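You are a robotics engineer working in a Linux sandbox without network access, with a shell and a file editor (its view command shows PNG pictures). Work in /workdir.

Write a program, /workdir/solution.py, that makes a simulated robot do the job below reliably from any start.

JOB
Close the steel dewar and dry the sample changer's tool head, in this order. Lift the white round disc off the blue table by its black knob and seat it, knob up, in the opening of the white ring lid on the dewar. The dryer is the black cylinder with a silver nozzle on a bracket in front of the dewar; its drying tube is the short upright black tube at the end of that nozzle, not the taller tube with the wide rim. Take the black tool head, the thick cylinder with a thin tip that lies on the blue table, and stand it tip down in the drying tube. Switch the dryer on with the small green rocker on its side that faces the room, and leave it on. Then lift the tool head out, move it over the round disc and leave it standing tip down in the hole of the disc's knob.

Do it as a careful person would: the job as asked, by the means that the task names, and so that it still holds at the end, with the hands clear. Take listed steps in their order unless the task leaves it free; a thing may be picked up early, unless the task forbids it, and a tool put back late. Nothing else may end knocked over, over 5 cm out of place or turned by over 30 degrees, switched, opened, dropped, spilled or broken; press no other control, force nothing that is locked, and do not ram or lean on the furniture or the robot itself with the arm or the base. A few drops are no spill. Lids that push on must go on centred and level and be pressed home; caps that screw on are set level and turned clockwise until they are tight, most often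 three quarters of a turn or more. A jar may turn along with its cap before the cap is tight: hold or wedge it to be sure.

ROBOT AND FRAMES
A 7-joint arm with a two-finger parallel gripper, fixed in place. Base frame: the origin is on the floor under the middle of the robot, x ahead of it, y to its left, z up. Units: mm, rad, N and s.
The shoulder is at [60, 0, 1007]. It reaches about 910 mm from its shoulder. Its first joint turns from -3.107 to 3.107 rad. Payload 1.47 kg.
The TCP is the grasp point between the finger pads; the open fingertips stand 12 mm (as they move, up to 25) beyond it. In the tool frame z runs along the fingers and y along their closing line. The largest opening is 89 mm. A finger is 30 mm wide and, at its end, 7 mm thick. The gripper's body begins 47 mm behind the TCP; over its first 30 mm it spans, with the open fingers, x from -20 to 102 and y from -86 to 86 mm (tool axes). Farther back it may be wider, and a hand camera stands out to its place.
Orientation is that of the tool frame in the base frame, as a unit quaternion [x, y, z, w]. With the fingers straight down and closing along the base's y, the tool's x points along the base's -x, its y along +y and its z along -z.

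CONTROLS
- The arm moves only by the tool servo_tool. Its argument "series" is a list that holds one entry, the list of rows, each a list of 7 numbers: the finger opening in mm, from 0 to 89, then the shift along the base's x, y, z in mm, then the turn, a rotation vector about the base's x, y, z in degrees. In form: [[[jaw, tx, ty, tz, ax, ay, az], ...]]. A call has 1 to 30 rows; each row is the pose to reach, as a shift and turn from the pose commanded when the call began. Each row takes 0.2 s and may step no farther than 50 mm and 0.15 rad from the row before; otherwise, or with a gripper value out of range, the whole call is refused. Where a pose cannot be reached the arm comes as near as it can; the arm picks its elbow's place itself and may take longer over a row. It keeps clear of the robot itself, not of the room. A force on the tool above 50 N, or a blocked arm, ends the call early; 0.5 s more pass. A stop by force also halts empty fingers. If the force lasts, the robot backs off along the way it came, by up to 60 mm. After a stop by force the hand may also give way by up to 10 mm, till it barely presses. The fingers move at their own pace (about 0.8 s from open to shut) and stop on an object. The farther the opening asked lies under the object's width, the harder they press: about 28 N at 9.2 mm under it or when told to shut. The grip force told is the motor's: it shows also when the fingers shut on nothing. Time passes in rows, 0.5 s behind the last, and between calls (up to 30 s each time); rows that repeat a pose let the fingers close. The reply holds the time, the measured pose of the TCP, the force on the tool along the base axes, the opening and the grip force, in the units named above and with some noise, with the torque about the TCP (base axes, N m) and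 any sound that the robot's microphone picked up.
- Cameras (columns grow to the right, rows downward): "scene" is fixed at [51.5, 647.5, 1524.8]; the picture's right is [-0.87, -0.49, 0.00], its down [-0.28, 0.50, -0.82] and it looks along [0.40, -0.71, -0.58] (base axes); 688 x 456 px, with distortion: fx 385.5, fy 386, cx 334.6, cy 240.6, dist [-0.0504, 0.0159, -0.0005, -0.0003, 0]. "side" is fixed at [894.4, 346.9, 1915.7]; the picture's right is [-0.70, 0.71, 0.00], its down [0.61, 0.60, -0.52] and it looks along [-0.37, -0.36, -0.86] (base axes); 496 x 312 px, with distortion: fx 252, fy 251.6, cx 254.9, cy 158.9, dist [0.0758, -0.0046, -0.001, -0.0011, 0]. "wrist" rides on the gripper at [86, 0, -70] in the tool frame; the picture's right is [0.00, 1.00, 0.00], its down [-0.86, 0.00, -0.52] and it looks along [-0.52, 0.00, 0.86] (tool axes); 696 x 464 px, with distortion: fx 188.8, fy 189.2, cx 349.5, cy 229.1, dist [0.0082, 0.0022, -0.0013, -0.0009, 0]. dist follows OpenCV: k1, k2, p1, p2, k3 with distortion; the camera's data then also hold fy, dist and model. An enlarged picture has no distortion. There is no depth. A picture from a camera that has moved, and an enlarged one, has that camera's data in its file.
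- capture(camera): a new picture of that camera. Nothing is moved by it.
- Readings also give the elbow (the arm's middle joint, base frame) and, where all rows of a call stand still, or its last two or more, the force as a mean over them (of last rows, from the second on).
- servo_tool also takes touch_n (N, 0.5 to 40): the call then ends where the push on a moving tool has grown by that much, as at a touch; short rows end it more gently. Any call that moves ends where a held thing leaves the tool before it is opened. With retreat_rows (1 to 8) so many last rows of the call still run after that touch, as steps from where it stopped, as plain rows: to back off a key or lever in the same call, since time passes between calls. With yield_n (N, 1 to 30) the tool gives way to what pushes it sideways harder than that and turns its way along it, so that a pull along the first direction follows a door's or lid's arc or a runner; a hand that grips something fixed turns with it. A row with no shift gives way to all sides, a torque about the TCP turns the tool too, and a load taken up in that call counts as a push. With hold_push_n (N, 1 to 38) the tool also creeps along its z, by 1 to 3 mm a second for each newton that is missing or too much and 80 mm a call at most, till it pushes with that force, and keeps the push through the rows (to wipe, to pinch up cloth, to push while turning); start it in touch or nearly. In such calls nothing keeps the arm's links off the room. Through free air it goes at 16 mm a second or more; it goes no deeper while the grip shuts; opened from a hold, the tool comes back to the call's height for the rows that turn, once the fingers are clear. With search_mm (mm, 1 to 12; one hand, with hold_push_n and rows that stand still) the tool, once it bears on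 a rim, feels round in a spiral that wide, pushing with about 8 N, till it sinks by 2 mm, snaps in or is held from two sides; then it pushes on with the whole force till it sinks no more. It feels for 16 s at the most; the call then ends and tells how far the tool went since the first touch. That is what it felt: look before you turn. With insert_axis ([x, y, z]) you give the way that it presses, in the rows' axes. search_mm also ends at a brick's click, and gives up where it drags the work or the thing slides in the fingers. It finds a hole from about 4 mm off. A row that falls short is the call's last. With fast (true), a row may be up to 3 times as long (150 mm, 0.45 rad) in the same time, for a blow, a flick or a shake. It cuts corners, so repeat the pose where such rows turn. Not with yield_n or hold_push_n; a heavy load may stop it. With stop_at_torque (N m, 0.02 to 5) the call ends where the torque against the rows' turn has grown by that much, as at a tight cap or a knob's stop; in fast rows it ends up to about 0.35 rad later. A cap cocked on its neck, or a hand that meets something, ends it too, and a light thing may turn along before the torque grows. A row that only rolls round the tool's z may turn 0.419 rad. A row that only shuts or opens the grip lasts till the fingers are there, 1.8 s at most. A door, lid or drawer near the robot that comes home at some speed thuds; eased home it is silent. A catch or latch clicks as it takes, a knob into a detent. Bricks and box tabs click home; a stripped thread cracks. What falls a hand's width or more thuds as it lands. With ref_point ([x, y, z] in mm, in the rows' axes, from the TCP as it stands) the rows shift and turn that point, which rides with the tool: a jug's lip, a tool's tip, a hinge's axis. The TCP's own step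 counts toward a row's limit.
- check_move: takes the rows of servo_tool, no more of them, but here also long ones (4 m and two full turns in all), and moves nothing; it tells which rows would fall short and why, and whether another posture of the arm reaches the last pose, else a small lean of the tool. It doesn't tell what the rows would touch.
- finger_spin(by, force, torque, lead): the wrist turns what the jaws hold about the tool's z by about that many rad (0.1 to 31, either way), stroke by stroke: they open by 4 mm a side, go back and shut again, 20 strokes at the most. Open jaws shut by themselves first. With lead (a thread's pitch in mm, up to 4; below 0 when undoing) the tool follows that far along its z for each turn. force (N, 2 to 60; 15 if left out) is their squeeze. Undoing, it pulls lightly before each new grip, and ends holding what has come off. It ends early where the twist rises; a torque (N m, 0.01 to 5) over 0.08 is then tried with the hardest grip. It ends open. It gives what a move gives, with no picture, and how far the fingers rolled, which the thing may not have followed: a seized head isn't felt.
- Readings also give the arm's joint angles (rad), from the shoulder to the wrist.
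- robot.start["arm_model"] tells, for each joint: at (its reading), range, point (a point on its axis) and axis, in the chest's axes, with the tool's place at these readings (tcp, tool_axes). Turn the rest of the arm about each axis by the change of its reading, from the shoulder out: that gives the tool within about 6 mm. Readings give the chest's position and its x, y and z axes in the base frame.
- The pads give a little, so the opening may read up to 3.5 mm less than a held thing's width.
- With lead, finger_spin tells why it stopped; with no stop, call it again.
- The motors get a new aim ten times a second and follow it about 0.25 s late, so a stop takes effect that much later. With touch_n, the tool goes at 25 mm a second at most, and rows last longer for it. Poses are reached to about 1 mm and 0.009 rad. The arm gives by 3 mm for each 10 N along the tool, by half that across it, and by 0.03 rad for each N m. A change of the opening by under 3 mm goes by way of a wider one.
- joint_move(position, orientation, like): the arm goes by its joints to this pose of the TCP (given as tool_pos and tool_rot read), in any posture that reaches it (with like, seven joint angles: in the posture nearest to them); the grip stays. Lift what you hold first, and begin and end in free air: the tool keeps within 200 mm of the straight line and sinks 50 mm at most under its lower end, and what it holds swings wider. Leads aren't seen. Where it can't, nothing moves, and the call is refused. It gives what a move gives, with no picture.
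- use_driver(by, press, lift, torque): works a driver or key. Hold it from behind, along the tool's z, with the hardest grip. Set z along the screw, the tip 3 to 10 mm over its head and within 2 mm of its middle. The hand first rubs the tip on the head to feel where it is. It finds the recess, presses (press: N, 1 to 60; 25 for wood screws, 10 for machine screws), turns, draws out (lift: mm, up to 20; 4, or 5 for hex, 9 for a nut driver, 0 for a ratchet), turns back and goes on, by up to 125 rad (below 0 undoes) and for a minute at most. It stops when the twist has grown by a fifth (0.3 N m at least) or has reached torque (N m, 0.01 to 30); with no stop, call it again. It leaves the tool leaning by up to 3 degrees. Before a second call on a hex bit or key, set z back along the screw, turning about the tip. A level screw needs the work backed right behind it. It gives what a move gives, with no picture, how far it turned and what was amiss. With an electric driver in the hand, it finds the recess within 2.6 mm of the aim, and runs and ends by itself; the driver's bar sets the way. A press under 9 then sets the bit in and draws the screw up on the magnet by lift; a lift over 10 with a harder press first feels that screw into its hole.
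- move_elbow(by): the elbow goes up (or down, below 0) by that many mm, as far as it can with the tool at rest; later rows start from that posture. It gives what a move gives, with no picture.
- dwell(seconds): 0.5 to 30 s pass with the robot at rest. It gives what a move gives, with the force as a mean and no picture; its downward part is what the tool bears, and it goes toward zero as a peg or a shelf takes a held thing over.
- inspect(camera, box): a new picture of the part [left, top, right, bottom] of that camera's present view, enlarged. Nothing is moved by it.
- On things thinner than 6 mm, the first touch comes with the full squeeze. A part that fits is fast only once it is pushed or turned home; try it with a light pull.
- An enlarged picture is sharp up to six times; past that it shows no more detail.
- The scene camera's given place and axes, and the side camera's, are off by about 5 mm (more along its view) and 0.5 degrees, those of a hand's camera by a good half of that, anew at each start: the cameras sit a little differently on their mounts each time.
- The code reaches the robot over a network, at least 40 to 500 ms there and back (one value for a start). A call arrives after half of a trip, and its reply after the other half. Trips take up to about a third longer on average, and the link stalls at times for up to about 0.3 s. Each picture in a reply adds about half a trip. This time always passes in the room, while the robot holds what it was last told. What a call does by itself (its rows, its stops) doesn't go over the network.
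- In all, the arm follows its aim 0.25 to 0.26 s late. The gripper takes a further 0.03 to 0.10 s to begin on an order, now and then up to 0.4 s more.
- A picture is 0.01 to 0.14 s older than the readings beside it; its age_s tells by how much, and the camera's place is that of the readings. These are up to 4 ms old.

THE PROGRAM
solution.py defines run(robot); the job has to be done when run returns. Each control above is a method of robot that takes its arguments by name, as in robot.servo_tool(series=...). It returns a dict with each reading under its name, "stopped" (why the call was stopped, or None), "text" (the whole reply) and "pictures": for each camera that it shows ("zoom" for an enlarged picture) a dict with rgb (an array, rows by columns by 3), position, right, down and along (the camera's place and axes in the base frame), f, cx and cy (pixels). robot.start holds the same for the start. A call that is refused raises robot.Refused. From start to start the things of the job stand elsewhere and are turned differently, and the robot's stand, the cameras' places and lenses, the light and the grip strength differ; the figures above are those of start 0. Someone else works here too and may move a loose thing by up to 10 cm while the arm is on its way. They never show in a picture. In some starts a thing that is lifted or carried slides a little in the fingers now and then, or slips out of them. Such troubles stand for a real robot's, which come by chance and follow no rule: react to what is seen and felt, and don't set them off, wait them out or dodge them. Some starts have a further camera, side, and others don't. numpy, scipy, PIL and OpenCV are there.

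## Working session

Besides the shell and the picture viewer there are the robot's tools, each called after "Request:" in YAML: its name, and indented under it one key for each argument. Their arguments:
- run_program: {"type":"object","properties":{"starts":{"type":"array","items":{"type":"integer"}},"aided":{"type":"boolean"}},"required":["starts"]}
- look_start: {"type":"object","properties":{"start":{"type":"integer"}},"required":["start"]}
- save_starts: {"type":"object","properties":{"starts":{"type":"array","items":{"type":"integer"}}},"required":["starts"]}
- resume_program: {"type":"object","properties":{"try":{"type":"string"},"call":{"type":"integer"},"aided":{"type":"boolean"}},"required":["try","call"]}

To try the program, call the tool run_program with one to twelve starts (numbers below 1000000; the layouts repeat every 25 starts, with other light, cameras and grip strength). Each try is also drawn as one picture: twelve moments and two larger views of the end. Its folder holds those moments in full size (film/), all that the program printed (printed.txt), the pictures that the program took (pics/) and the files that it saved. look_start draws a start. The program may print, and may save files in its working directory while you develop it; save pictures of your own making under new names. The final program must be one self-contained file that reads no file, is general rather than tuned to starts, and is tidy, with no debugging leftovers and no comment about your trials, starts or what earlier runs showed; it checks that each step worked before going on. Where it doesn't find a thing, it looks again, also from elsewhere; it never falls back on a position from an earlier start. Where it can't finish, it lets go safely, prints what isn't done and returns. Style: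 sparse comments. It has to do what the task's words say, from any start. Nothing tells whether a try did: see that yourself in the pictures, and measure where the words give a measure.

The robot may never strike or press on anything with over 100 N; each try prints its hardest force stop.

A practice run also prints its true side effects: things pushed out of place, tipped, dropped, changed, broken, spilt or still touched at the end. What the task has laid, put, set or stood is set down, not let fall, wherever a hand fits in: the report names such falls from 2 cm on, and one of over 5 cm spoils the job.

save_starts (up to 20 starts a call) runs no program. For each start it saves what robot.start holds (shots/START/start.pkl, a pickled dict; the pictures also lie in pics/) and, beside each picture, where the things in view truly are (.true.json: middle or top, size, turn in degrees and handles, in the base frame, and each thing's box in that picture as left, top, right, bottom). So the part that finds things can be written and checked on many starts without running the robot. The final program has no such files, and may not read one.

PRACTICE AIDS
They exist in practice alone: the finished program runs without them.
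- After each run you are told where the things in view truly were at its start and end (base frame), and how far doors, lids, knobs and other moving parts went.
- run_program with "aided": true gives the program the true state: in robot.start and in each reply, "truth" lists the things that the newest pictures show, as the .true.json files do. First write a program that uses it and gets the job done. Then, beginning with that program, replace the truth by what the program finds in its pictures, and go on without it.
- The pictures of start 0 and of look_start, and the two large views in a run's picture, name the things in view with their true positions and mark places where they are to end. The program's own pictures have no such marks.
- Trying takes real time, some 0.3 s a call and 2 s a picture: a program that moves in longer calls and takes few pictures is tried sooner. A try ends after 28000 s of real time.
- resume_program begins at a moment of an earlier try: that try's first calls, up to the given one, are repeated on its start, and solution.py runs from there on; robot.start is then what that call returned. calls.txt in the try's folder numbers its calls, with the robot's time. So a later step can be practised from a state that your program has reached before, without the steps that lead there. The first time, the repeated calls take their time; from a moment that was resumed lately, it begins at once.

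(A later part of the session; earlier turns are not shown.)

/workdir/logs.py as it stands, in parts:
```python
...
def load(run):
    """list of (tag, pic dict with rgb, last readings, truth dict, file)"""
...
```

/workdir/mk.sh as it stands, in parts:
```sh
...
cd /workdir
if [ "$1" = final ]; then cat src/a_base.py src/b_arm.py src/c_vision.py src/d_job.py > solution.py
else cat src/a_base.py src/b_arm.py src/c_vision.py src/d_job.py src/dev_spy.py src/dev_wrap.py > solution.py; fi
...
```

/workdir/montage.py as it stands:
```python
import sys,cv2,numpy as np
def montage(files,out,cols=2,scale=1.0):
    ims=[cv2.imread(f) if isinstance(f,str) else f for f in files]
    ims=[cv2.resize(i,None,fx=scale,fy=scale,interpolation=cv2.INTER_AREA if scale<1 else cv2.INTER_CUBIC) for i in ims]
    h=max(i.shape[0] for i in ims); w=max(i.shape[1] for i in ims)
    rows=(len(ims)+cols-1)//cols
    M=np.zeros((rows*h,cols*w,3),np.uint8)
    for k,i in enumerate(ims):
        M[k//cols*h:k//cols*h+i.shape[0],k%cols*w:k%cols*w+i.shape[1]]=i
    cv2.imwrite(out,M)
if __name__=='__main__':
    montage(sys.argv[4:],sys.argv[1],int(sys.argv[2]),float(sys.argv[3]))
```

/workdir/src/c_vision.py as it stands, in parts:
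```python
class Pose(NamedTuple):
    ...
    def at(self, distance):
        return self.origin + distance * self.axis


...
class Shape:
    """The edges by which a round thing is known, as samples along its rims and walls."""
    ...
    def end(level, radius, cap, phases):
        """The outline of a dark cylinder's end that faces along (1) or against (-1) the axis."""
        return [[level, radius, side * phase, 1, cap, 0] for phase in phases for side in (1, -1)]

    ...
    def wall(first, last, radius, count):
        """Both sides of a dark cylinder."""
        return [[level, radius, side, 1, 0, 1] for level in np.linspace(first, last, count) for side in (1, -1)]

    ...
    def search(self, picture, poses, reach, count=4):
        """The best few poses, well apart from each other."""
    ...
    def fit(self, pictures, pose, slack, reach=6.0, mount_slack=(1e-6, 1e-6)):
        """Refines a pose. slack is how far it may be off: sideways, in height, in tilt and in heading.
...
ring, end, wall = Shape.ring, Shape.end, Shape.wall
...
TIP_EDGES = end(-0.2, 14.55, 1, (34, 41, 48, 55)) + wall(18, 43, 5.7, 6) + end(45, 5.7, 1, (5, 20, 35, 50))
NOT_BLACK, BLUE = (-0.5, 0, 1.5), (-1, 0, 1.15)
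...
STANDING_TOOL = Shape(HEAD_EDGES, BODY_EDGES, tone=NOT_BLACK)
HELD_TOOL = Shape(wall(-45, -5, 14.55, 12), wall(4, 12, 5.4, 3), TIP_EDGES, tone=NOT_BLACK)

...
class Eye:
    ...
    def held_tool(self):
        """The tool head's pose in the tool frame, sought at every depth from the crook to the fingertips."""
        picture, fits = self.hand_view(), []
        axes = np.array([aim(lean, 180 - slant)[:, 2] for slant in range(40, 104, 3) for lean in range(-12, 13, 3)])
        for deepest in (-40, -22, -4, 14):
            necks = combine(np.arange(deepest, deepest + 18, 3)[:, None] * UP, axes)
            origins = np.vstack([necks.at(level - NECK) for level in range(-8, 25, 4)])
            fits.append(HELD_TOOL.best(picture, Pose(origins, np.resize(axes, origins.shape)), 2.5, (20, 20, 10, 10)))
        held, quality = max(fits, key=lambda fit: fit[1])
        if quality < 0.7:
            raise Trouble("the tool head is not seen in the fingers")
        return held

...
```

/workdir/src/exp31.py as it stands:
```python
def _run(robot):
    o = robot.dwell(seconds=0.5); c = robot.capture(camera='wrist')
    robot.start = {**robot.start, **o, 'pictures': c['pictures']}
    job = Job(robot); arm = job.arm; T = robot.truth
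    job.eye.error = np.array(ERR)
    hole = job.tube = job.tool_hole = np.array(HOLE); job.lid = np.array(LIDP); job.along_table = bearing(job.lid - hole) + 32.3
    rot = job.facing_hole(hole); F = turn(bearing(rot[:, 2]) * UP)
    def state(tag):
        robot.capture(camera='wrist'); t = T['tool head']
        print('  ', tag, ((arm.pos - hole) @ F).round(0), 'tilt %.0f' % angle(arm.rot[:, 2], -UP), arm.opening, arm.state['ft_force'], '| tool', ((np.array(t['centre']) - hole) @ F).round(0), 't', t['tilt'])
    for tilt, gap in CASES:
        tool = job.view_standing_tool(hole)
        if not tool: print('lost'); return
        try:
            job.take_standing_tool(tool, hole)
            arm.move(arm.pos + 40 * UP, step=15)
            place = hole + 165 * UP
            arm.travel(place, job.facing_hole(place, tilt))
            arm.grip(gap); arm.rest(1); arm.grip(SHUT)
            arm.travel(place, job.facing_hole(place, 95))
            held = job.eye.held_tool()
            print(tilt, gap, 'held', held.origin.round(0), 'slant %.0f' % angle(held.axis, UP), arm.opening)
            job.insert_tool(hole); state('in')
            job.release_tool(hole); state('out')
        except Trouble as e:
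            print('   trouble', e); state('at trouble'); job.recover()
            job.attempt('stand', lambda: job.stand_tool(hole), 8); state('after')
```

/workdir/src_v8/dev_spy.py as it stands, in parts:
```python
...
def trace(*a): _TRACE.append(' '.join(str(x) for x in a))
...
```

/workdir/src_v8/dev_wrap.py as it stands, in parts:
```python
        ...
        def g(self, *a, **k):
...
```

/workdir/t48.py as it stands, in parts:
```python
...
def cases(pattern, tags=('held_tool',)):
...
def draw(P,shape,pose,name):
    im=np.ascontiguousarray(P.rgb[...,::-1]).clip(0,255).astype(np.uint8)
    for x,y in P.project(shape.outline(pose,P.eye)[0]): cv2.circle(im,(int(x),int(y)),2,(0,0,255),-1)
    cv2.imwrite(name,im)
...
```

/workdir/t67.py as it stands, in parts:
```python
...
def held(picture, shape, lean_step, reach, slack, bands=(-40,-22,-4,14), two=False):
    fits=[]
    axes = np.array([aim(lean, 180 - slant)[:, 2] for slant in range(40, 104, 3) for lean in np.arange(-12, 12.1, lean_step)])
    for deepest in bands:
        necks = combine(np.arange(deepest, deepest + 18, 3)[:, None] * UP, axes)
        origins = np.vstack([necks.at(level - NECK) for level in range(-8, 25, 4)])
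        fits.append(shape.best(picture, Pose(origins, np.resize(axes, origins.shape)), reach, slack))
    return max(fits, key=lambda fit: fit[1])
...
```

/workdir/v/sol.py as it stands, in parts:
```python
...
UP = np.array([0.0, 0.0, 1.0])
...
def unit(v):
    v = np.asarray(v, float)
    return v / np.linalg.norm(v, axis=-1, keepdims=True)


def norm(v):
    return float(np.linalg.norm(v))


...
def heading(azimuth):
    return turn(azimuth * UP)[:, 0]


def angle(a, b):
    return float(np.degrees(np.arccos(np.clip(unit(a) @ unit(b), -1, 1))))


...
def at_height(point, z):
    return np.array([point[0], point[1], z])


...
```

View /workdir/v/m.png

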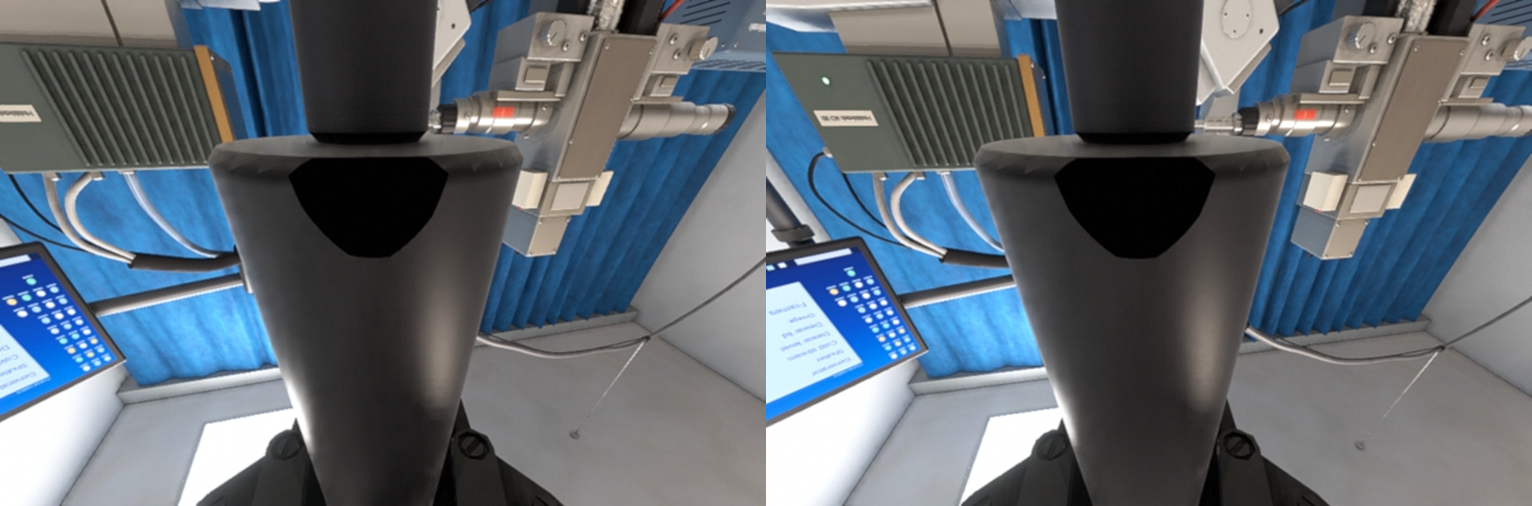

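```bash
cd /workdir; cat > t69.py <<'E'
from t67 import *
NB=NOT_BLACK
A=Shape(wall(-45, -5, 14.55, 12), wall(2.5, 9, 5.4, 8), TIP_EDGES, tone=NB)
B=Shape(wall(-22, -2, 14.55, 8), wall(2, 8, 5.4, 8), tone=NB)
C_=Shape(wall(-22, -2, 14.55, 8), wall(2, 8, 5.4, 8), end(-0.2,14.55,1,(30,40,50)), tone=NB)
D=Shape(wall(-30, -2, 14.55, 10), wall(2, 8, 5.4, 8), end(-0.2,14.55,1,(30,40,50)), tone=(-1,0,1.6))
S=(20,20,10,10)
V={'lean3':lambda P:held(P,HELD_TOOL,3,2.5,S,(-40,-22)),
   'A':lambda P:held(P,A,3,2.5,S,(-40,-22)),
   'A r1.5':lambda P:held(P,A,3,1.5,S,(-40,-22)),
   'B r1.5':lambda P:held(P,B,3,1.5,S,(-40,-22)),
   'C r1.5':lambda P:held(P,C_,3,1.5,S,(-40,-22)),
   'D r1.5':lambda P:held(P,D,3,1.5,S,(-40,-22)),
}
def work(c):
    run,k,P,c,o,rot,t=c
    s='%s %3d'%(run[:3]+run[9:],k)
    for n,f in V.items():
        p,q=f(P)
        s+=' | %.2f %3.0f %3.0f %3.0f s%3.0f'%(q,*p.origin,angle(p.axis,UP)) if p else ' | none'
    return s
def crook(pats): return [c for pat in pats for c in cases(pat) if c[3] is not None and c[3][2]<-30 and not (c[0][:3]=='068' and c[1] in (54,88,122,156,190,224,258))]
if __name__=='__main__':
    cv2.setNumThreads(1)
    C=crook(sys.argv[1:])
    print(list(V))
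    with Pool(2) as p:
        for s in p.imap(work,C): print(s,flush=True)
E
time python3 t69.py 070 069 068 066 063
```

```text
['lean3', 'A', 'A r1.5', 'B r1.5', 'C r1.5', 'D r1.5']
07030 109 | 0.74  86  -4 -23 s 89 | 0.85  84   1 -40 s101 | 0.88  84   1 -40 s101 | 0.94  86   1 -40 s101 | 0.97  85   0 -39 s 99 | 0.94  90   1 -40 s 97
07030 111 | 0.62  84  -5 -18 s 80 | 0.85  84   1 -40 s100 | 0.88  84   1 -40 s101 | 0.97  85   0 -40 s100 | 0.97  85   0 -39 s 98 | 0.93  84   1 -40 s102
07030 117 | 0.67  85  -5 -29 s 96 | 0.96  84   1 -40 s100 | 0.96  84   1 -40 s100 | 1.00  86   1 -40 s100 | 1.00  84   1 -40 s 99 | 0.98  84   1 -40 s 99
07030 122 | 0.74  86  -4 -24 s 91 | 0.83  84   1 -40 s100 | 0.90  84   1 -40 s101 | 1.00  85   0 -40 s101 | 1.00  84   0 -40 s101 | 0.90  84   1 -40 s101
07030 133 | 0.69  86  -3 -24 s 89 | 0.73  83   1 -42 s105 | 0.76  87   1 -39 s 95 | 0.88  83   1 -39 s 97 | 0.87  84   1 -40 s 98 | 0.93  85   1 -39 s 97
07030 138 | 0.69  87  -9 -25 s 91 | 0.96  84   1 -40 s100 | 0.96  84   1 -40 s100 | 1.00  86   1 -40 s101 | 1.00  84   1 -39 s 99 | 0.95  84   0 -39 s 99
07030 149 | 0.69  86  -4 -24 s 89 | 0.96  84   0 -40 s101 | 0.96  84   0 -40 s101 | 0.94  86   0 -40 s101 | 0.95  84   0 -39 s100 | 0.93  84   0 -40 s101
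07030 160 | 0.69  85  -5 -26 s 97 | 0.74  86   0 -43 s104 | 0.98  87   1 -40 s100 | 0.97  87   0 -40 s 99 | 0.92  84   0 -39 s 98 | 0.98  86   1 -40 s101
07030 165 | 0.71  85  -5 -18 s 84 | 0.94  84   0 -40 s100 | 0.94  84   0 -40 s100 | 1.00  86   0 -40 s100 | 0.95  84   0 -40 s 99 | 0.98  87   0 -40 s100
07030 170 | 0.67  86  -4 -24 s 91 | 0.73  86  -4 -23 s 90 | 0.90  84   1 -40 s101 | 1.00  86   1 -40 s100 | 1.00  84   1 -39 s100 | 0.90  86   1 -40 s100
06930  18 | 0.76  85   4 -30 s 85 | 0.94  84   1 -40 s102 | 0.94  84   1 -40 s101 | 0.97  86   0 -40 s101 | 0.95  86   0 -40 s102 | 0.88  84   0 -40 s101
06930  24 | 0.71  87   4 -30 s 89 | 0.88  84   1 -39 s100 | 0.90  84   1 -40 s102 | 0.94  86   1 -40 s102 | 0.92  84   1 -40 s101 | 0.92  90   1 -39 s 98
06930  29 | 0.67  88  -6 -21 s 89 | 0.78  86   0 -43 s104 | 0.96  84   1 -39 s100 | 0.97  86   0 -39 s 97 | 0.92  87   1 -40 s100 | 0.95  85   0 -39 s 97
06830  52 | 0.89  87  -0 -39 s 97 | 1.00  87  -0 -40 s 98 | 1.00  87  -0 -40 s 98 | 1.00  87  -0 -39 s 98 | 1.00  87  -0 -40 s 99 | 1.00  87  -0 -39 s 97
06830  86 | 0.89  87  -0 -39 s 97 | 1.00  87  -0 -39 s 98 | 1.00  87  -0 -39 s 99 | 0.97  86  -0 -39 s100 | 1.00  87  -0 -39 s 99 | 1.00  87  -0 -39 s 98
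06830 154 | 0.94  82  -1 -40 s 99 | 1.00  86  -1 -41 s 99 | 1.00  86  -1 -41 s 99 | 1.00  86  -1 -41 s100 | 1.00  86  -1 -41 s100 | 1.00  86  -1 -40 s 98
06830 188 | 0.86  87   0 -39 s 97 | 0.98  87   0 -39 s 98 | 0.98  87   0 -39 s 98 | 1.00  87   0 -39 s 99 | 1.00  87   0 -39 s 99 | 1.00  87   0 -39 s 98
06830 222 | 0.89  87  -0 -39 s 97 | 1.00  86  -0 -39 s 98 | 0.98  86  -0 -39 s 98 | 1.00  86  -0 -39 s 99 | 1.00  86  -0 -39 s 99 | 1.00  85  -0 -38 s 97
06631  70 | 0.89  82  -0 -34 s 95 | 0.98  82   0 -35 s 96 | 0.98  82   0 -35 s 96 | 1.00  82   0 -35 s 98 | 1.00  81   0 -34 s 97 | 1.00  82   0 -34 s 95
06634  72 | 0.84  86  -5 -34 s 94 | 0.92  86  -4 -34 s 95 | 0.90  86  -5 -35 s 96 | 1.00  86  -5 -34 s 95 | 1.00  86  -4 -35 s 99 | 1.00  86  -5 -34 s 95
06634  77 | 0.89  86  -5 -33 s 94 | 0.90  86  -5 -34 s 95 | 0.90  86  -5 -34 s 96 | 1.00  86  -5 -34 s 96 | 1.00  86  -5 -34 s 95 | 1.00  86  -5 -34 s 95
06641  72 | 0.81  85   2 -38 s 97 | 0.86  84   2 -39 s 98 | 0.69  83   1 -38 s104 | 0.81  83   3 -41 s115 | 0.76  84   4 -41 s106 | 0.98  84   2 -38 s 97
06355 112 | 0.86  85   9 -35 s 96 | 0.98  85   9 -35 s 96 | 1.00  83   9 -36 s 97 | 0.97  82   9 -35 s 96 | 1.00  84   9 -35 s 96 | 0.95  85   9 -35 s 96
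06357  72 | 0.91  85   8 -36 s 96 | 1.00  85   8 -37 s 98 | 1.00  85   8 -37 s 98 | 1.00  86   8 -37 s100 | 1.00  82   8 -35 s 95 | 1.00  85   8 -36 s 97
real	1m34.521s
user	2m47.767s
sys	0m12.168s
```

```bash
cd /workdir; cat > t70.py <<'E'
from t69 import *
mk=lambda r,a=2.5,b=9,n=8:Shape(wall(-45, -5, 14.55, 12), wall(a, b, r, n), TIP_EDGES, tone=NB)
V={'5.55':lambda P:held(P,mk(5.55),3,2,S,(-40,-22)),
   '5.7':lambda P:held(P,mk(5.7),3,2,S,(-40,-22)),
   '5.7 3-10':lambda P:held(P,mk(5.7,3,10),3,2,S,(-40,-22)),
   '5.7 n10':lambda P:held(P,mk(5.7,3,9,10),3,2,S,(-40,-22)),
}
def work(c):
    run,k,P,c,o,rot,t=c
    s='%s %3d t%d'%(run[:3]+run[9:],k,t['tilt'])
    for n,f in V.items():
        p,q=f(P)
        s+=' | %.2f %3.0f %3.0f %3.0f s%3.0f'%(q,*p.origin,angle(p.axis,UP)) if p else ' | none'
    return s
if __name__=='__main__':
    cv2.setNumThreads(1)
    C=crook(sys.argv[1:])
    print(list(V))
    with Pool(2) as p:
        for s in p.imap(work,C): print(s,flush=True)
E
time python3 t70.py 070 069 068 066 063
```

```text
['5.55', '5.7', '5.7 3-10', '5.7 n10']
07030 109 t1 | 0.92  84   1 -40 s100 | 0.90  85   1 -39 s 99 | 0.94  85   1 -39 s 99 | 0.94  85   1 -39 s 99
07030 111 t1 | 0.85  85   1 -40 s100 | 0.92  85   1 -39 s 99 | 0.94  85   1 -39 s 99 | 0.94  85   1 -39 s 99
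07030 117 t1 | 0.65  86  -3 -24 s 89 | 0.69  86  -3 -27 s 93 | 0.96  85   1 -39 s 98 | 0.96  85   1 -39 s 98
07030 122 t1 | 0.94  84   1 -40 s100 | 0.90  85   0 -39 s 99 | 0.94  85   0 -39 s 99 | 0.94  85   0 -39 s 99
07030 133 t1 | 0.71  85   3 -28 s 82 | 0.69  88  -4 -28 s 96 | 0.68  85  -5 -17 s 85 | 0.73  83   1 -41 s103
07030 138 t1 | 0.96  84   1 -39 s 99 | 0.90  88   1 -39 s 98 | 0.92  85   1 -39 s 98 | 0.92  85   1 -39 s 98
07030 149 t1 | 0.94  84   0 -40 s100 | 0.90  85   0 -39 s 99 | 0.92  85   0 -39 s 99 | 0.92  85   0 -39 s 99
07030 160 t1 | 0.90  84   1 -39 s 99 | 0.85  84   1 -39 s 98 | 0.92  85   1 -38 s 98 | 0.96  85   1 -38 s 98
07030 165 t1 | 0.95  88   0 -39 s 99 | 0.92  88   0 -39 s 98 | 0.90  85   0 -38 s 98 | 0.92  85   0 -38 s 98
07030 170 t1 | 0.92  87   1 -39 s 99 | 0.88  84   1 -38 s 99 | 0.90  84   1 -38 s 99 | 0.90  84   1 -38 s 99
06930  18 t1 | 0.94  84   0 -39 s 99 | 0.92  85   0 -39 s 98 | 0.96  85   0 -39 s 98 | 0.96  85   0 -39 s 98
06930  24 t1 | 0.90  84   1 -39 s 99 | 0.88  85   1 -38 s 98 | 0.92  85   1 -38 s 98 | 0.92  85   1 -38 s 98
06930  29 t1 | 0.98  84   1 -39 s100 | 0.96  85   1 -38 s 99 | 0.98  85   1 -38 s 99 | 0.98  85   1 -38 s 99
06830  52 t1 | 1.00  87  -0 -39 s 97 | 0.98  87  -0 -39 s 97 | 0.95  87  -0 -39 s 97 | 0.98  87  -0 -39 s 96
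06830  86 t1 | 1.00  87  -0 -39 s 98 | 0.99  87  -0 -39 s 97 | 0.98  85  -0 -38 s 97 | 1.00  87  -0 -39 s 97
06830 154 t2 | 1.00  86  -1 -40 s 99 | 1.00  86  -1 -40 s 98 | 0.97  86  -1 -40 s 98 | 1.00  86  -1 -40 s 98
06830 188 t1 | 0.98  85   0 -39 s 98 | 0.96  87   0 -38 s 97 | 0.96  85   0 -38 s 97 | 0.98  85   0 -38 s 97
06830 222 t1 | 1.00  87  -0 -39 s 97 | 1.00  87  -0 -38 s 97 | 0.97  87  -0 -38 s 97 | 1.00  87  -0 -38 s 96
06631  70 t2 | 0.96  82   0 -34 s 95 | 0.96  82   0 -34 s 94 | 0.96  82   0 -34 s 94 | 0.96  82   0 -34 s 94
06634  72 t3 | 0.90  86  -5 -35 s 95 | 0.95  86  -5 -34 s 94 | 0.92  86  -5 -34 s 95 | 0.97  85  -5 -34 s 95
06634  77 t3 | 0.95  86  -5 -34 s 94 | 0.97  86  -5 -33 s 94 | 0.92  86  -5 -33 s 94 | 0.99  86  -5 -33 s 94
06641  72 t2 | 0.84  84   2 -39 s 98 | 0.86  85   2 -38 s 97 | 0.84  85   2 -38 s 97 | 0.91  85   2 -38 s 97
06355 112 t6 | 1.00  84   9 -35 s 96 | 0.98  84   9 -35 s 95 | 0.96  85  10 -35 s 95 | 0.96  85  10 -35 s 95
06357  72 t5 | 1.00  85   8 -36 s 97 | 0.98  85   8 -36 s 96 | 0.98  85   8 -36 s 96 | 0.98  85   8 -36 s 96
real	1m38.279s
user	2m42.205s
sys	0m11.093s
```

```bash
cd /workdir; cat > t71.py <<'E'
from t69 import *
N=Shape(wall(-45, -5, 14.55, 12), wall(3, 9, 5.7, 10), TIP_EDGES, tone=NB)
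def work(c):
    run,k,P,c,o,rot,t=c
    p0,q0=held(P,HELD_TOOL,6,2.5,S); p,q=held(P,N,3,2,S)
    d=p.at(45)-p0.at(45) if p and p0 else np.full(3,99.)
    return '%s %3d z%3.0f | %.2f -> %.2f tip diff %s slant %.0f'%(run,k,c[2],q0,q,d.round(1),angle(p.axis,UP) if p else 0),q,norm(d),d
if __name__=='__main__':
    cv2.setNumThreads(1)
    C=[c for pat in sys.argv[1:] for c in cases(pat) if c[3] is not None and c[3][2]>=-30]
    Q=[];DD=[]
    with Pool(2) as p:
        for s,q,d,v in p.imap(work,C):
            Q.append(q); DD.append(v)
            if q<0.82 or d>1.5: print(s,flush=True)
    print(len(Q),np.percentile(Q,[0,5,50]),np.median(DD,0))
E
time python3 t71.py 070 066 063 062
```

```text
070_start30  18 z-27 | 1.00 -> 0.96 tip diff [ 0.4 -0.   2.5] slant 93
070_start30  20 z-27 | 1.00 -> 0.96 tip diff [ 0.3 -0.1  2.1] slant 93
070_start30  32 z-27 | 0.95 -> 0.95 tip diff [ 0.3 -0.1  3.3] slant 91
070_start30  76 z -6 | 0.94 -> 0.94 tip diff [-1.5  0.   3.2] slant 70
066_start31 151 z  3 | 0.88 -> 0.90 tip diff [-3.2  0.2  8.3] slant 71
063_start70 117 z  3 | 0.81 -> 0.88 tip diff [ 0.8 -0.9  2.3] slant 72
063_start71 119 z  4 | 0.90 -> 0.89 tip diff [-3.8  0.3  9.4] slant 70
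062_start83 119 z  4 | 0.90 -> 0.90 tip diff [-3.9 -0.7  8.1] slant 64
062_start85 137 z  1 | 0.94 -> 0.91 tip diff [-0.9  0.2  2.6] slant 76
062_start94 218 z  3 | 0.83 -> 0.89 tip diff [-1.7  0.5  4.7] slant 71
96 [0.83333333 0.875      0.96428571] [-0.00255558  0.02553168 -0.01114469]
real	3m56.190s
user	7m1.148s
sys	0m37.612s
```

```bash
cd /workdir; cat > t72.py <<'E'
from t71 import *
def work(c):
    run,k,P,c,o,rot,t=c
    p0,q0=held(P,HELD_TOOL,6,2.5,S); p,q=held(P,N,3,2,S)
    draw(P,N,p,'v/n_%s_%d.png'%(run,k))
    return '%s %3d true tilt %d centre %s | old tilt %.1f c %s | new tilt %.1f c %s'%(run,k,t['tilt'],c.round(0),angle(rot@p0.axis,-UP),p0.at(-47).round(0),angle(rot@p.axis,-UP),p.at(-47).round(0))
W={('070_start30',76),('066_start31',151),('063_start70',117),('063_start71',119),('062_start83',119),('062_start85',137),('062_start94',218),('070_start30',32),('070_start30',18)}
for c in [c for r in sorted({w[0] for w in W}) for c in cases(r) if (c[0],c[1]) in W]: print(work(c))
E
python3 t72.py; python3 montage.py v/m.png 3 0.75 v/n_066_start31_151.png v/n_063_start71_119.png v/n_062_start83_119.png
```

```text
062_start83 119 true tilt 30 centre [22. -1.  4.] | old tilt 23.1 c [20. -1.  9.] | new tilt 30.5 c [21. -1.  6.]
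062_start85 137 true tilt 23 centre [26. -1.  1.] | old tilt 17.2 c [26.  1.  7.] | new tilt 19.2 c [26.  1.  7.]
062_start94 218 true tilt 24 centre [19. -1.  3.] | old tilt 19.4 c [17. -1.  9.] | new tilt 24.1 c [17. -1.  6.]
063_start70 117 true tilt 24 centre [20. -0.  3.] | old tilt 27.6 c [21. -0.  1.] | new tilt 23.5 c [19.  1.  9.]
063_start71 119 true tilt 25 centre [19. -0.  4.] | old tilt 16.7 c [18. -0. 10.] | new tilt 24.8 c [18. -0.  7.]
066_start31 151 true tilt 23 centre [20. -1.  3.] | old tilt 15.7 c [19.  0. 10.] | new tilt 23.8 c [20.  0.  6.]
070_start30  18 true tilt 5 centre [ 28.  -1. -27.] | old tilt 0.5 c [ 28.   1. -22.] | new tilt 2.4 c [ 28.   1. -23.]
070_start30  32 true tilt 7 centre [ 29.  -1. -27.] | old tilt 2.0 c [ 28.   1. -22.] | new tilt 4.5 c [ 28.   1. -23.]
070_start30  76 true tilt 25 centre [28.  1. -6.] | old tilt 21.5 c [26.  1. -1.] | new tilt 24.7 c [26.  1. -3.]
```

View /workdir/v/m.png

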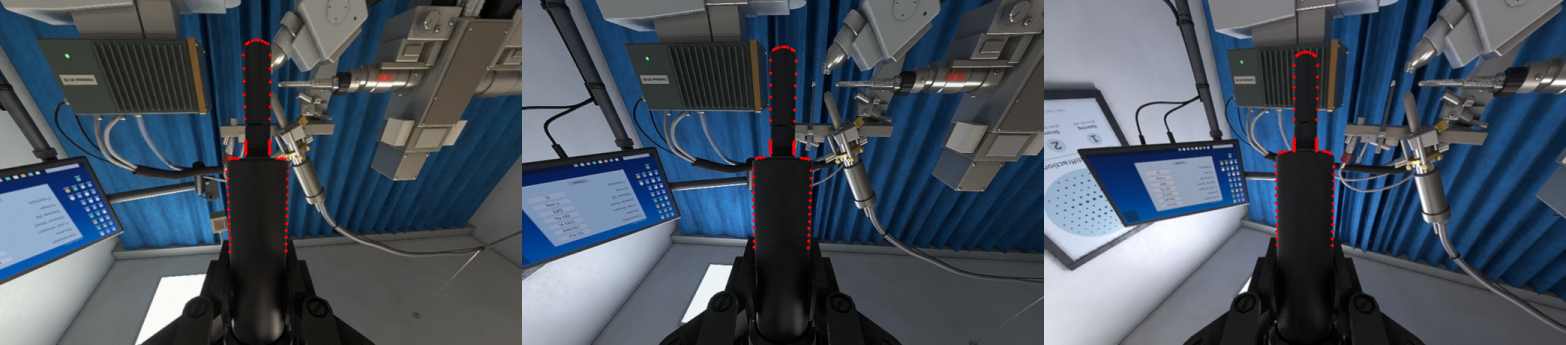

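```bash
cd /workdir; python3 - <<'E'
s=open('src/c_vision.py').read()
s=s.replace("wall(4, 12, 5.4, 3), TIP_EDGES","wall(3, 9, 5.7, 10), TIP_EDGES").replace("np.resize(axes, origins.shape)), 2.5, (20, 20, 10, 10))","np.resize(axes, origins.shape)), 2, (20, 20, 10, 10))")
open('src/c_vision.py','w').write(s)
E
diff src/c_vision.py src_v8/c_vision.py; sh mk.sh dev; cat armconst.py src/exp31.py >> solution.py; cat >> solution.py <<'E'
ERR=[2.09, 0.77, -0.74, 0.17, -0.07, -0.06]; HOLE=[527.5,361.3,1039.]; LIDP=[527.7,361.1,1008.]
CASES=[(100,34),(105,35),(110,35),(100,36),(105,33),(110,34),(105,36),(100,35),(95,33),(100,33)]
E
sed -i 's/job.along_table = bearing(job.lid - hole) + 32.3/job.along_table = 135/' solution.py
```

```text
192c192
< HELD_TOOL = Shape(wall(-45, -5, 14.55, 12), wall(3, 9, 5.7, 10), TIP_EDGES, tone=NOT_BLACK)
---
> HELD_TOOL = Shape(wall(-45, -5, 14.55, 12), wall(4, 12, 5.4, 3), TIP_EDGES, tone=NOT_BLACK)
282c282
<         axes = np.array([aim(lean, 180 - slant)[:, 2] for slant in range(40, 104, 3) for lean in range(-12, 13, 3)])
---
>         axes = np.array([aim(lean, 180 - slant)[:, 2] for slant in range(40, 104, 3) for lean in range(-12, 13, 6)])
286c286
<             fits.append(HELD_TOOL.best(picture, Pose(origins, np.resize(axes, origins.shape)), 2, (20, 20, 10, 10)))
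---
>             fits.append(HELD_TOOL.best(picture, Pose(origins, np.resize(axes, origins.shape)), 2.5, (20, 20, 10, 10)))
1064 solution.py
```

Request:
resume_program:
  try: "066_start30"
  call: 134
  aided: true

```text
start 30: the program ran to its end; ended at 1026 s after 483 calls; force stops 0; side effects: none; picture: runs/071_start30/film.png
truly, at the start (base frame, mm): round disc middle [332.0, 603.0, 815.0], turned 52.0 degrees; ring lid seat top [528.0, 362.0, 1008.0], turned -45.0 degrees; tool head middle [56.0, 795.0, 825.0], turned -45.0 degrees; drying tube top [628.0, -84.0, 882.0], turned -45.0 degrees; disc port top [332.0, 603.0, 786.0], turned 52.0 degrees
truly, at the end (base frame, mm): round disc middle [528.0, 362.0, 1023.0], turned -31.0 degrees; ring lid seat top [528.0, 362.0, 1008.0], turned -45.0 degrees; tool head middle [531.0, 359.0, 1086.0], turned 168.0 degrees; drying tube top [628.0, -84.0, 882.0], turned -45.0 degrees; disc port top [528.0, 362.0, 994.0], turned -31.0 degrees; ring lid middle [528.0, 362.0, 1005.0], turned -45.0 degrees; small spot lamp middle [540.0, 660.0, 943.0], turned -45.0 degrees
truly, parts that move: goniometer turntable turns from -16 (shut) to 16 (open) degrees: 0 at the start, 0 to 0 on the way, 0 at the end; right mirror knob turns from -150 (shut) to 150 (open) degrees: 40 at the start, 40 to 40 on the way, 40 at the end
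0.1] | tool [ 6. -2. 93.] t 3
   after [-65.  50. 134.] tilt 70 88.8 [-1.1, -1.1, -0.3] | tool [-2. -2. 47.] t 0
105 35 held [ 84.   0. -38.] slant 99 34.1
   in [39. -1. 89.] tilt 89 34.1 [0.0, 0.5, 0.0] | tool [ 2. -2. 49.] t 7
   out [-66.  50. 134.] tilt 70 88.7 [-0.2, 0.0, 0.3] | tool [-9. -1. 47.] t 0
110 35 held [ 84.   0. -39.] slant 99 33.3
   trouble the tool head's tip missed the hole
   at trouble [ 49.  -2. 132.] tilt 88 33.3 [0.0, -0.3, 0.0] | tool [12. -4. 92.] t 8
Trying to stand: the tool head's tip missed the hole.
   after [-66.  50. 134.] tilt 70 88.6 [-0.2, 0.8, -0.8] | tool [-8. -3. 47.] t 0
100 36 held [ 85.   0. -38.] slant 99 35.2
   trouble the tool head's tip missed the hole
   at trouble [ 47.  -1. 132.] tilt 88 35.2 [-0.1, 0.0, -0.6] | tool [11. -4. 92.] t 8
Trying to stand: the tool head's tip missed the hole.
Trying to stand: the tool head's tip missed the hole.
Trying to stand: the tool head's tip missed the hole.
   after [-66.  50. 134.] tilt 70 88.7 [0.7, 0.4, 0.2] | tool [-6. -3. 47.] t 0
105 33 held [71.  3. 16.] slant 69 32.3
   in [ 7. -1. 74.] tilt 71 32.3 [0.7, 1.3, 0.3] | tool [-4. -3. 48.] t 1
   out [-67.  49. 132.] tilt 69 88.9 [-0.2, 0.1, 0.4] | tool [-3. -4. 47.] t 0
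110 34 held [ 85.   0. -39.] slant 99 33.3
   trouble the tool head's tip missed the hole
   at trouble [ 47.  -1. 133.] tilt 89 33.3 [-0.8, 0.8, -4.1] | tool [12. -5. 93.] t 7
Trying to stand: the tool head's tip missed the hole.
   after [-67.  50. 134.] tilt 70 89.1 [0.2, -0.5, -0.2] | tool [-6. -3. 47.] t 0
105 36 held [ 75.   1. -29.] slant 94 27.9
   trouble the tool head's tip missed the hole
   at trouble [ 34.  -1. 120.] tilt 88 27.7 [-0.9, -0.5, -4.5] | tool [ 4. -4. 92.] t 3
Trying to stand: the tool head's tip missed the hole.
Trying to stand: the tool head's tip missed the hole.
   after [-64.  49. 134.] tilt 70 88.4 [0.4, 0.2, -0.1] | tool [-4. -3. 47.] t 0
100 35 held [ 79.   1. -13.] slant 84 28.6
   in [23. -1. 78.] tilt 82 28.8 [2.2, 0.7, -0.2] | tool [ 0. -5. 48.] t 1
   out [-64.  50. 134.] tilt 70 88.9 [-0.3, -0.3, -0.7] | tool [ 2. -5. 47.] t 0
95 33 held [75.  1. -6.] slant 79 33.5
   in [23. -1. 74.] tilt 79 33.4 [2.0, 0.0, 3.6] | tool [ 0. -5. 47.] t 0
   out [-64.  51. 134.] tilt 70 88.8 [0.9, -0.1, 0.5] | tool [ 0. -5. 47.] t 0
100 33 held [71. -2. 15.] slant 69 33.1
   in [ 6. -1. 74.] tilt 75 31.9 [-1.0, -0.1, -1.6] | tool [-2. -4. 48.] t 3
   out [-67.  50. 133.] tilt 69 88.4 [0.5, 0.5, -0.1] | tool [-0. -4. 47.] t 0
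```

```bash
cd /workdir; echo "      CAL [527.7, 361.1, 1008.0] [2.09, 0.77, -0.74, 0.17, -0.07, -0.06]" >> runs/071_start30/trace.txt; cat > t73.py <<'E'
import pickle,re,numpy as np
from scipy.spatial.transform import Rotation
L=pickle.load(open('runs/071_start30/log.pkl','rb'))
T=open('runs/071_start30/trace.txt').read().splitlines()
idx={int(l[1:].split()[0]):i+1 for i,l in enumerate([l for l in T if l.startswith('#') and 'REFUSED' not in l])}
for i,l in enumerate(T):
    if 'inspect held_tool' in l:
        n=int(l[1:].split()[0]); e=L[idx[n]]
        best=max((re.search(r'q=(\S+) (\[.*?\]) tilt (\S+) az (\S+)',x).groups() for x in T[i+1:i+5] if 'BEST' in x and 'tilt' in x),key=lambda g:float(g[0]))
        o=np.array(eval(best[1])); sl=float(best[2]); sl=180-sl if o[2]<-25 else sl; az=np.radians(float(best[3]))
        ax=np.array([np.sin(np.radians(sl))*np.cos(az),np.sin(np.radians(sl))*np.sin(az),np.cos(np.radians(sl))])
        pos=np.array(e['last']['tool_pos']); rot=Rotation.from_quat(e['last']['tool_rot']).as_matrix()
        t={t['name']:t for t in e['out']['truth']}['tool head']
        d=(np.array(t['centre'])-pos)@rot-(o-47*ax)
        hz=np.degrees(np.arctan2(rot[1,2],rot[0,2]))
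        nxt=[x for x in T[i+1:i+16] if 'STOP' in x or 'stopped' in x]
        print(n,o,'sl %.0f'%sl,'tilt true',t['tilt'],'est %.1f'%np.degrees(np.arccos(-(rot@ax)[2])),'d',d.round(1),'yaw rel %.0f'%((t['yaw']-hz+180)%360-180), re.search(r'p=\S+ \S+ \S+',nxt[0]).group(0) if nxt else '')
E
python3 t73.py
```

```text
18 [ 75.3   0.3 -26.5] sl 95 tilt true 3 est 0.9 d [ 0.4 -2.  -4.7] yaw rel 15 
20 [ 75.1   0.3 -26.5] sl 96 tilt true 3 est 1.0 d [ 0.6 -2.  -5.4] yaw rel 15 p=[548.0, 390.6, 1159.0]
32 [ 75.6   0.6 -19.5] sl 87 tilt true 10 est 8.0 d [ 1.3 -2.3 -4.8] yaw rel 14 
65 [ 84.3   0.2 -38.2] sl 99 tilt true 1 est 3.8 d [ 2.1 -2.8 -4.6] yaw rel 19 
67 [ 84.6   0.2 -38.1] sl 98 tilt true 1 est 3.6 d [ 2.1 -2.7 -4.5] yaw rel 19 
99 [ 84.4   0.5 -38.9] sl 99 tilt true 1 est 3.8 d [ 2.  -3.4 -4.5] yaw rel 33 
101 [ 84.4   0.5 -39.1] sl 99 tilt true 1 est 3.7 d [ 2.  -3.4 -4.5] yaw rel 33 p=[554.8, 401.9, 1169.4]
113 [ 84.7   0.5 -38.5] sl 99 tilt true 1 est 3.9 d [ 1.6 -3.8 -4.2] yaw rel 34 p=[554.0, 401.5, 1172.0]
124 [ 85.    0.4 -38.5] sl 97 tilt true 1 est 2.2 d [ 1.4 -2.8 -3.5] yaw rel 33 
157 [ 84.6   0.2 -38. ] sl 99 tilt true 1 est 3.6 d [ 2.1 -5.1 -2.6] yaw rel 59 
159 [ 84.5  -0.  -38.1] sl 99 tilt true 1 est 3.6 d [ 2.3 -5.  -2.6] yaw rel 59 p=[553.8, 402.4, 1171.6]
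171 [ 84.7   0.6 -38.3] sl 99 tilt true 1 est 3.9 d [ 2.  -5.6 -3.1] yaw rel 59 p=[554.1, 401.2, 1171.7]
182 [ 84.2   0.1 -40.2] sl 102 tilt true 1 est 6.7 d [ 2.1 -4.8 -3.4] yaw rel 59 p=[556.6, 404.4, 1172.0]
193 [ 84.6   0.2 -38.3] sl 98 tilt true 1 est 3.1 d [ 2.2 -4.3 -2.9] yaw rel 59 p=[553.2, 400.1, 1170.2]
204 [ 84.4   0.1 -38.4] sl 99 tilt true 1 est 4.0 d [ 2.4 -5.3 -3.4] yaw rel 58 
237 [70.9  3.3 15.8] sl 69 tilt true 26 est 25.8 d [ 1.2 -4.1 -0.9] yaw rel 56 
239 [71.   3.2 15.8] sl 69 tilt true 26 est 26.0 d [ 1.1 -3.9 -0.9] yaw rel 56 p=[531.6, 366.5, 1112.7]
271 [ 84.9   0.4 -38.9] sl 99 tilt true 1 est 3.6 d [ 2.4 -5.2 -2.9] yaw rel 65 
273 [ 84.9   0.2 -38.6] sl 98 tilt true 1 est 3.3 d [ 2.4 -5.1 -2.8] yaw rel 64 p=[553.6, 400.7, 1171.1]
285 [ 86.9  -0.2 -40.2] sl 102 tilt true 1 est 6.9 d [-0.1 -4.8 -3.3] yaw rel 64 p=[558.2, 404.7, 1171.8]
296 [ 84.6   0.  -38.2] sl 98 tilt true 1 est 3.2 d [ 2.4 -4.2 -2.5] yaw rel 65 
329 [ 74.9   0.9 -28.6] sl 94 tilt true 4 est 1.3 d [ 0.8 -5.3 -3.7] yaw rel 58 
331 [ 75.    1.1 -28.6] sl 94 tilt true 4 est 0.9 d [ 0.8 -4.6 -3.6] yaw rel 58 p=[547.1, 389.8, 1158.5]
343 [ 74.8   0.8 -28.9] sl 94 tilt true 4 est 0.7 d [ 0.3 -4.6 -3.5] yaw rel 58 p=[547.1, 390.7, 1159.4]
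354 [ 74.8   1.2 -30.1] sl 94 tilt true 5 est 1.3 d [ 0.6 -4.8 -4. ] yaw rel 56 p=[548.5, 390.7, 1158.9]
365 [ 75.    0.6 -30.3] sl 93 tilt true 5 est 2.6 d [ 0.2 -4.8 -2.3] yaw rel 56 
398 [ 79.1   0.8 -13.2] sl 84 tilt true 14 est 10.8 d [ 0.1 -4.6 -0.8] yaw rel 94 
400 [ 79.2   0.7 -13.2] sl 84 tilt true 14 est 10.7 d [ 0.2 -4.5 -0.7] yaw rel 94 
431 [75.5  1.4 -6.2] sl 79 tilt true 18 est 16.4 d [ 0.5 -4.6  0.6] yaw rel 97 
433 [75.6  1.4 -6.2] sl 79 tilt true 18 est 16.4 d [ 0.5 -4.6  0.6] yaw rel 97 
465 [70.7 -1.9 15.1] sl 69 tilt true 25 est 25.6 d [-0.8 -4.3  3.2] yaw rel 109 
467 [71.7  0.5 11. ] sl 73 tilt true 23 est 22.0 d [-0.6 -4.7  2.4] yaw rel 109 p=[531.3, 365.9, 1112.6]
```

```bash
cd /workdir; cat src/a_base.py src/b_arm.py src/c_vision.py src/d_job.py > v/sol.py; cat > t74.py <<'E'
from t48 import *
from multiprocessing import Pool
class E(Eye):
    def __init__(s,P): s.P=P
    def hand_view(s): return s.P
def work(c):
    try: return E(c[2]).held_tool()
    except Trouble: return None
if __name__=='__main__':
    cv2.setNumThreads(1)
    C=[c for pat in sys.argv[1:] for c in cases(pat) if c[3] is not None and angle(c[5][:,2],-UP)>90]
    with Pool(2) as p: H=p.map(work,C)
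    pickle.dump([(c[0],c[1],h) for c,h in zip(C,H)],open('v/held.pkl','wb')); print(len(C),sum(h is None for h in H))
E
time python3 t74.py 071 070 069 068 066 063
```

```text
119 0
real	3m53.602s
user	6m47.613s
sys	0m35.429s
```

```bash
cd /workdir; cat > t75.py <<'E'
from t48 import *
H={(r,k):h for r,k,h in pickle.load(open('v/held.pkl','rb'))}
C=[c for pat in '071 070 069 068 066 063'.split() for c in cases(pat) if (c[0],c[1]) in H]
def evaluate(shape):
    R=[]
    for run,k,P,c,o,rot,t in C:
        p,q,_=shape.fit([P],H[run,k],(20,20,10,10),2)
        w=rot@p.axis; f=unit(at_height(rot[:,2],0)); side=np.degrees(np.arcsin(w@np.cross(UP,f))); fwd=np.degrees(np.arcsin(w@f))
        true=np.sqrt(max(t['tilt']**2-side**2,0)) if t['tilt']>1 else 0.5
        lug=4.5*heading(t['yaw']); cen=c+rot.T@lug
        d=cen-p.at(-47)
        R.append([p.origin[2],true-fwd,d[2],d[1],d[2]+92*np.radians(true-fwd),q,int(run[:3])>=69])
    R=np.array(R); s=''
    for name,m in (('crook knob',(R[:,0]<-32)&(R[:,6]>0)),('crook tube',(R[:,0]<-32)&(R[:,6]==0)),('mid',(R[:,0]>-32)&(R[:,0]<0)),('far',R[:,0]>0)):
        s+='\n   %-10s n%2d slant err %+.1f±%.1f  cz %+.1f cy %+.1f  tip %+.1f±%.1f q %.2f'%(name,m.sum(),np.median(R[m,1]),R[m,1].std(),np.median(R[m,2]),np.median(R[m,3]),np.median(R[m,4]),R[m,4].std(),R[m,5].mean())
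    return s
if __name__=='__main__':
  for rb,rt,first in ((14.55,5.7,-45),(14.55,6.0,-45),(14.55,6.0,-30),(14.55,6.3,-45),(14.8,6.0,-45),(14.3,5.8,-45)):
    print(rb,rt,first,evaluate(Shape(wall(first, -5, rb, 12), wall(3, 9, rt, 10), TIP_EDGES, tone=NOT_BLACK)))
E
time python3 t75.py
```

```text
14.55 5.7 -45 
   crook knob n29 slant err +4.0±1.3  cz -0.7 cy -1.0  tip +5.9±1.7 q 0.92
   crook tube n16 slant err +2.0±1.3  cz +0.8 cy -0.2  tip +4.4±2.1 q 0.98
   mid        n21 slant err +2.6±1.0  cz -0.2 cy -0.8  tip +3.6±0.7 q 0.97
   far        n53 slant err -0.3±0.6  cz +1.9 cy +0.0  tip +1.3±0.8 q 0.93
14.55 6.0 -45 
   crook knob n29 slant err +1.3±1.8  cz +0.4 cy -1.3  tip +2.4±2.2 q 0.86
   crook tube n16 slant err -0.9±1.2  cz +2.4 cy -0.3  tip +0.4±2.1 q 0.91
   mid        n21 slant err -0.0±1.1  cz +0.4 cy -0.9  tip +0.6±1.0 q 0.92
   far        n53 slant err -0.2±0.7  cz +1.4 cy -0.0  tip +1.0±0.8 q 0.93
14.55 6.0 -30 
   crook knob n29 slant err -0.5±2.1  cz +2.2 cy -0.6  tip +1.3±2.3 q 0.93
   crook tube n16 slant err -0.5±1.7  cz +2.3 cy -0.2  tip +1.7±2.8 q 0.99
   mid        n21 slant err -1.2±1.3  cz +1.6 cy -0.6  tip +0.1±1.2 q 0.96
   far        n53 slant err -0.4±0.6  cz +1.7 cy -0.0  tip +1.1±0.8 q 0.95
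14.55 6.3 -45 
   crook knob n29 slant err -1.3±2.3  cz +0.9 cy -1.6  tip -0.9±3.0 q 0.84
   crook tube n12 slant err -4.9±2.3  cz +4.2 cy -0.4  tip -3.7±2.9 q 0.83
   mid        n25 slant err -1.4±3.0  cz +0.7 cy -0.8  tip -0.6±3.6 q 0.78
   far        n53 slant err -0.3±0.7  cz +1.4 cy -0.0  tip +1.1±0.8 q 0.79
14.8 6.0 -45 
   crook knob n29 slant err +2.2±1.6  cz -0.5 cy -1.2  tip +3.0±2.1 q 0.86
   crook tube n16 slant err +0.3±1.7  cz +1.2 cy -0.2  tip +2.0±2.6 q 0.96
   mid        n21 slant err +0.6±0.7  cz -0.6 cy -0.7  tip +0.9±0.6 q 0.94
   far        n53 slant err +0.7±0.7  cz -0.5 cy -0.0  tip +0.5±0.8 q 0.94
14.3 5.8 -45 
   crook knob n29 slant err +2.0±1.6  cz +0.6 cy -1.3  tip +4.2±2.1 q 0.88
   crook tube n16 slant err +0.6±1.4  cz +2.3 cy -0.2  tip +3.6±2.2 q 0.95
   mid        n21 slant err +0.8±1.4  cz +0.9 cy -0.9  tip +2.6±1.3 q 0.94
   far        n53 slant err -1.1±0.7  cz +3.1 cy -0.0  tip +1.5±0.8 q 0.93
real	0m33.449s
user	0m30.745s
sys	0m0.917s
```

```bash
cd /workdir; cat > t76.py <<'E'
from t75 import *
for rb,rt,first in ((14.8,6.0,-32),(14.7,6.0,-35),(14.8,6.1,-35),(14.7,6.0,-26),(14.9,6.1,-30)):
    print(rb,rt,first,evaluate(Shape(wall(first, -3, rb, 12), wall(3, 9, rt, 10), TIP_EDGES, tone=NOT_BLACK)))
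E
time python3 t76.py
```

```text
14.8 6.0 -32 
   crook knob n29 slant err +0.5±2.0  cz +1.1 cy -0.6  tip +1.9±2.2 q 0.94
   crook tube n16 slant err +0.2±1.5  cz +1.5 cy -0.2  tip +2.1±2.5 q 0.99
   mid        n21 slant err -0.3±1.3  cz +1.1 cy -0.5  tip +0.7±1.1 q 0.96
   far        n53 slant err +0.6±0.7  cz -0.4 cy -0.0  tip +0.5±0.8 q 0.95
14.7 6.0 -35 
   crook knob n29 slant err +0.0±2.1  cz +1.6 cy -0.6  tip +1.6±2.3 q 0.91
   crook tube n16 slant err +0.2±1.6  cz +1.8 cy -0.2  tip +2.1±2.6 q 0.98
   mid        n21 slant err -0.5±1.0  cz +0.8 cy -0.7  tip +0.3±0.8 q 0.96
   far        n53 slant err +0.2±0.7  cz +0.2 cy +0.0  tip +0.7±0.8 q 0.95
14.8 6.1 -35 
   crook knob n29 slant err -0.5±2.7  cz +1.6 cy -0.6  tip +0.6±2.9 q 0.91
   crook tube n14 slant err -0.3±1.5  cz +1.8 cy -0.3  tip +1.1±2.3 q 0.98
   mid        n23 slant err -0.9±1.3  cz +0.9 cy -0.6  tip -0.8±1.3 q 0.95
   far        n53 slant err +0.6±0.7  cz -0.5 cy -0.0  tip +0.6±0.8 q 0.95
14.7 6.0 -26 
   crook knob n29 slant err +0.1±1.6  cz +1.6 cy -0.6  tip +1.7±1.9 q 0.95
   crook tube n16 slant err -0.5±1.6  cz +2.1 cy -0.3  tip +1.4±2.6 q 0.99
   mid        n21 slant err -1.3±1.1  cz +1.9 cy -0.3  tip -0.1±1.0 q 0.96
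   far        n53 slant err +0.1±0.6  cz +0.6 cy +0.0  tip +0.8±0.8 q 0.94
14.9 6.1 -30 
   crook knob n29 slant err -0.1±2.1  cz +1.2 cy -0.6  tip +1.0±2.3 q 0.95
   crook tube n14 slant err -0.6±1.5  cz +1.6 cy -0.2  tip +0.8±2.3 q 0.99
   mid        n23 slant err -1.4±1.3  cz +1.2 cy -0.3  tip -0.9±1.3 q 0.95
   far        n53 slant err +0.9±0.6  cz -1.1 cy -0.0  tip +0.3±0.8 q 0.94
real	0m30.825s
user	0m26.941s
sys	0m0.704s
```

```bash
cd /workdir; sed -i 's/HELD_TOOL = Shape(wall(-45, -5, 14.55, 12), wall(3, 9, 5.7, 10)/HELD_TOOL = Shape(wall(-33, -3, 14.8, 12), wall(3, 9, 6, 10)/' src/c_vision.py; grep -n "^HELD_TOOL" src/c_vision.py; cat src/a_base.py src/b_arm.py src/c_vision.py src/d_job.py > v/sol.py; cp v/held.pkl v/held0.pkl; python3 t74.py 071 070 069 068 066 063; cat > t77.py <<'E'
from t48 import *
H={(r,k):h for r,k,h in pickle.load(open('v/held.pkl','rb'))}
C=[c for pat in '071 070 069 068 066 063'.split() for c in cases(pat) if (c[0],c[1]) in H]
E=[]
for run,k,P,c,o,rot,t in C:
    p=H[run,k]
    if p is None: print(run,k,'NONE'); continue
    w=rot@p.axis; f=unit(at_height(rot[:,2],0)); side=np.degrees(np.arcsin(w@np.cross(UP,f))); fwd=np.degrees(np.arcsin(w@f))
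    true=np.sqrt(max(t['tilt']**2-side**2,0)) if t['tilt']>1 else 0.5
    d=c+rot.T@(4.5*heading(t['yaw']))-p.at(-47); e=d[2]+92*np.radians(true-fwd); E.append(e)
    if abs(e)>3.5: print(run,k,p.origin.round(0),'slant %.0f'%angle(p.axis,UP),'tilt',t['tilt'],'tip err %.1f'%e)
print(np.percentile(np.abs(E),[50,90,100]))
E
python3 t77.py
```

```text
192:HELD_TOOL = Shape(wall(-33, -3, 14.8, 12), wall(3, 9, 6, 10), TIP_EDGES, tone=NOT_BLACK)
119 0
071_start30 182 [ 87.  -0. -39.] slant 100 tilt 1 tip err 8.2
071_start30 285 [ 87.  -0. -39.] slant 100 tilt 1 tip err 7.8
070_start30 133 [ 85.   0. -40.] slant 98 tilt 1 tip err 7.3
070_start30 160 [ 86.   0. -39.] slant 101 tilt 1 tip err 8.9
068_start30 154 [ 83.  -1. -39.] slant 96 tilt 2 tip err 5.3
068_start30 156 [ 83.  -1. -39.] slant 96 tilt 2 tip err 5.1
066_start34 77 [ 85.  -5. -32.] slant 92 tilt 3 tip err -4.0
066_start41 72 [ 85.   2. -37.] slant 95 tilt 2 tip err 5.0
063_start51 117 [66.  0. 26.] slant 64 tilt 24 tip err -9.9
[1.00134789 2.48923541 9.85446422]
```

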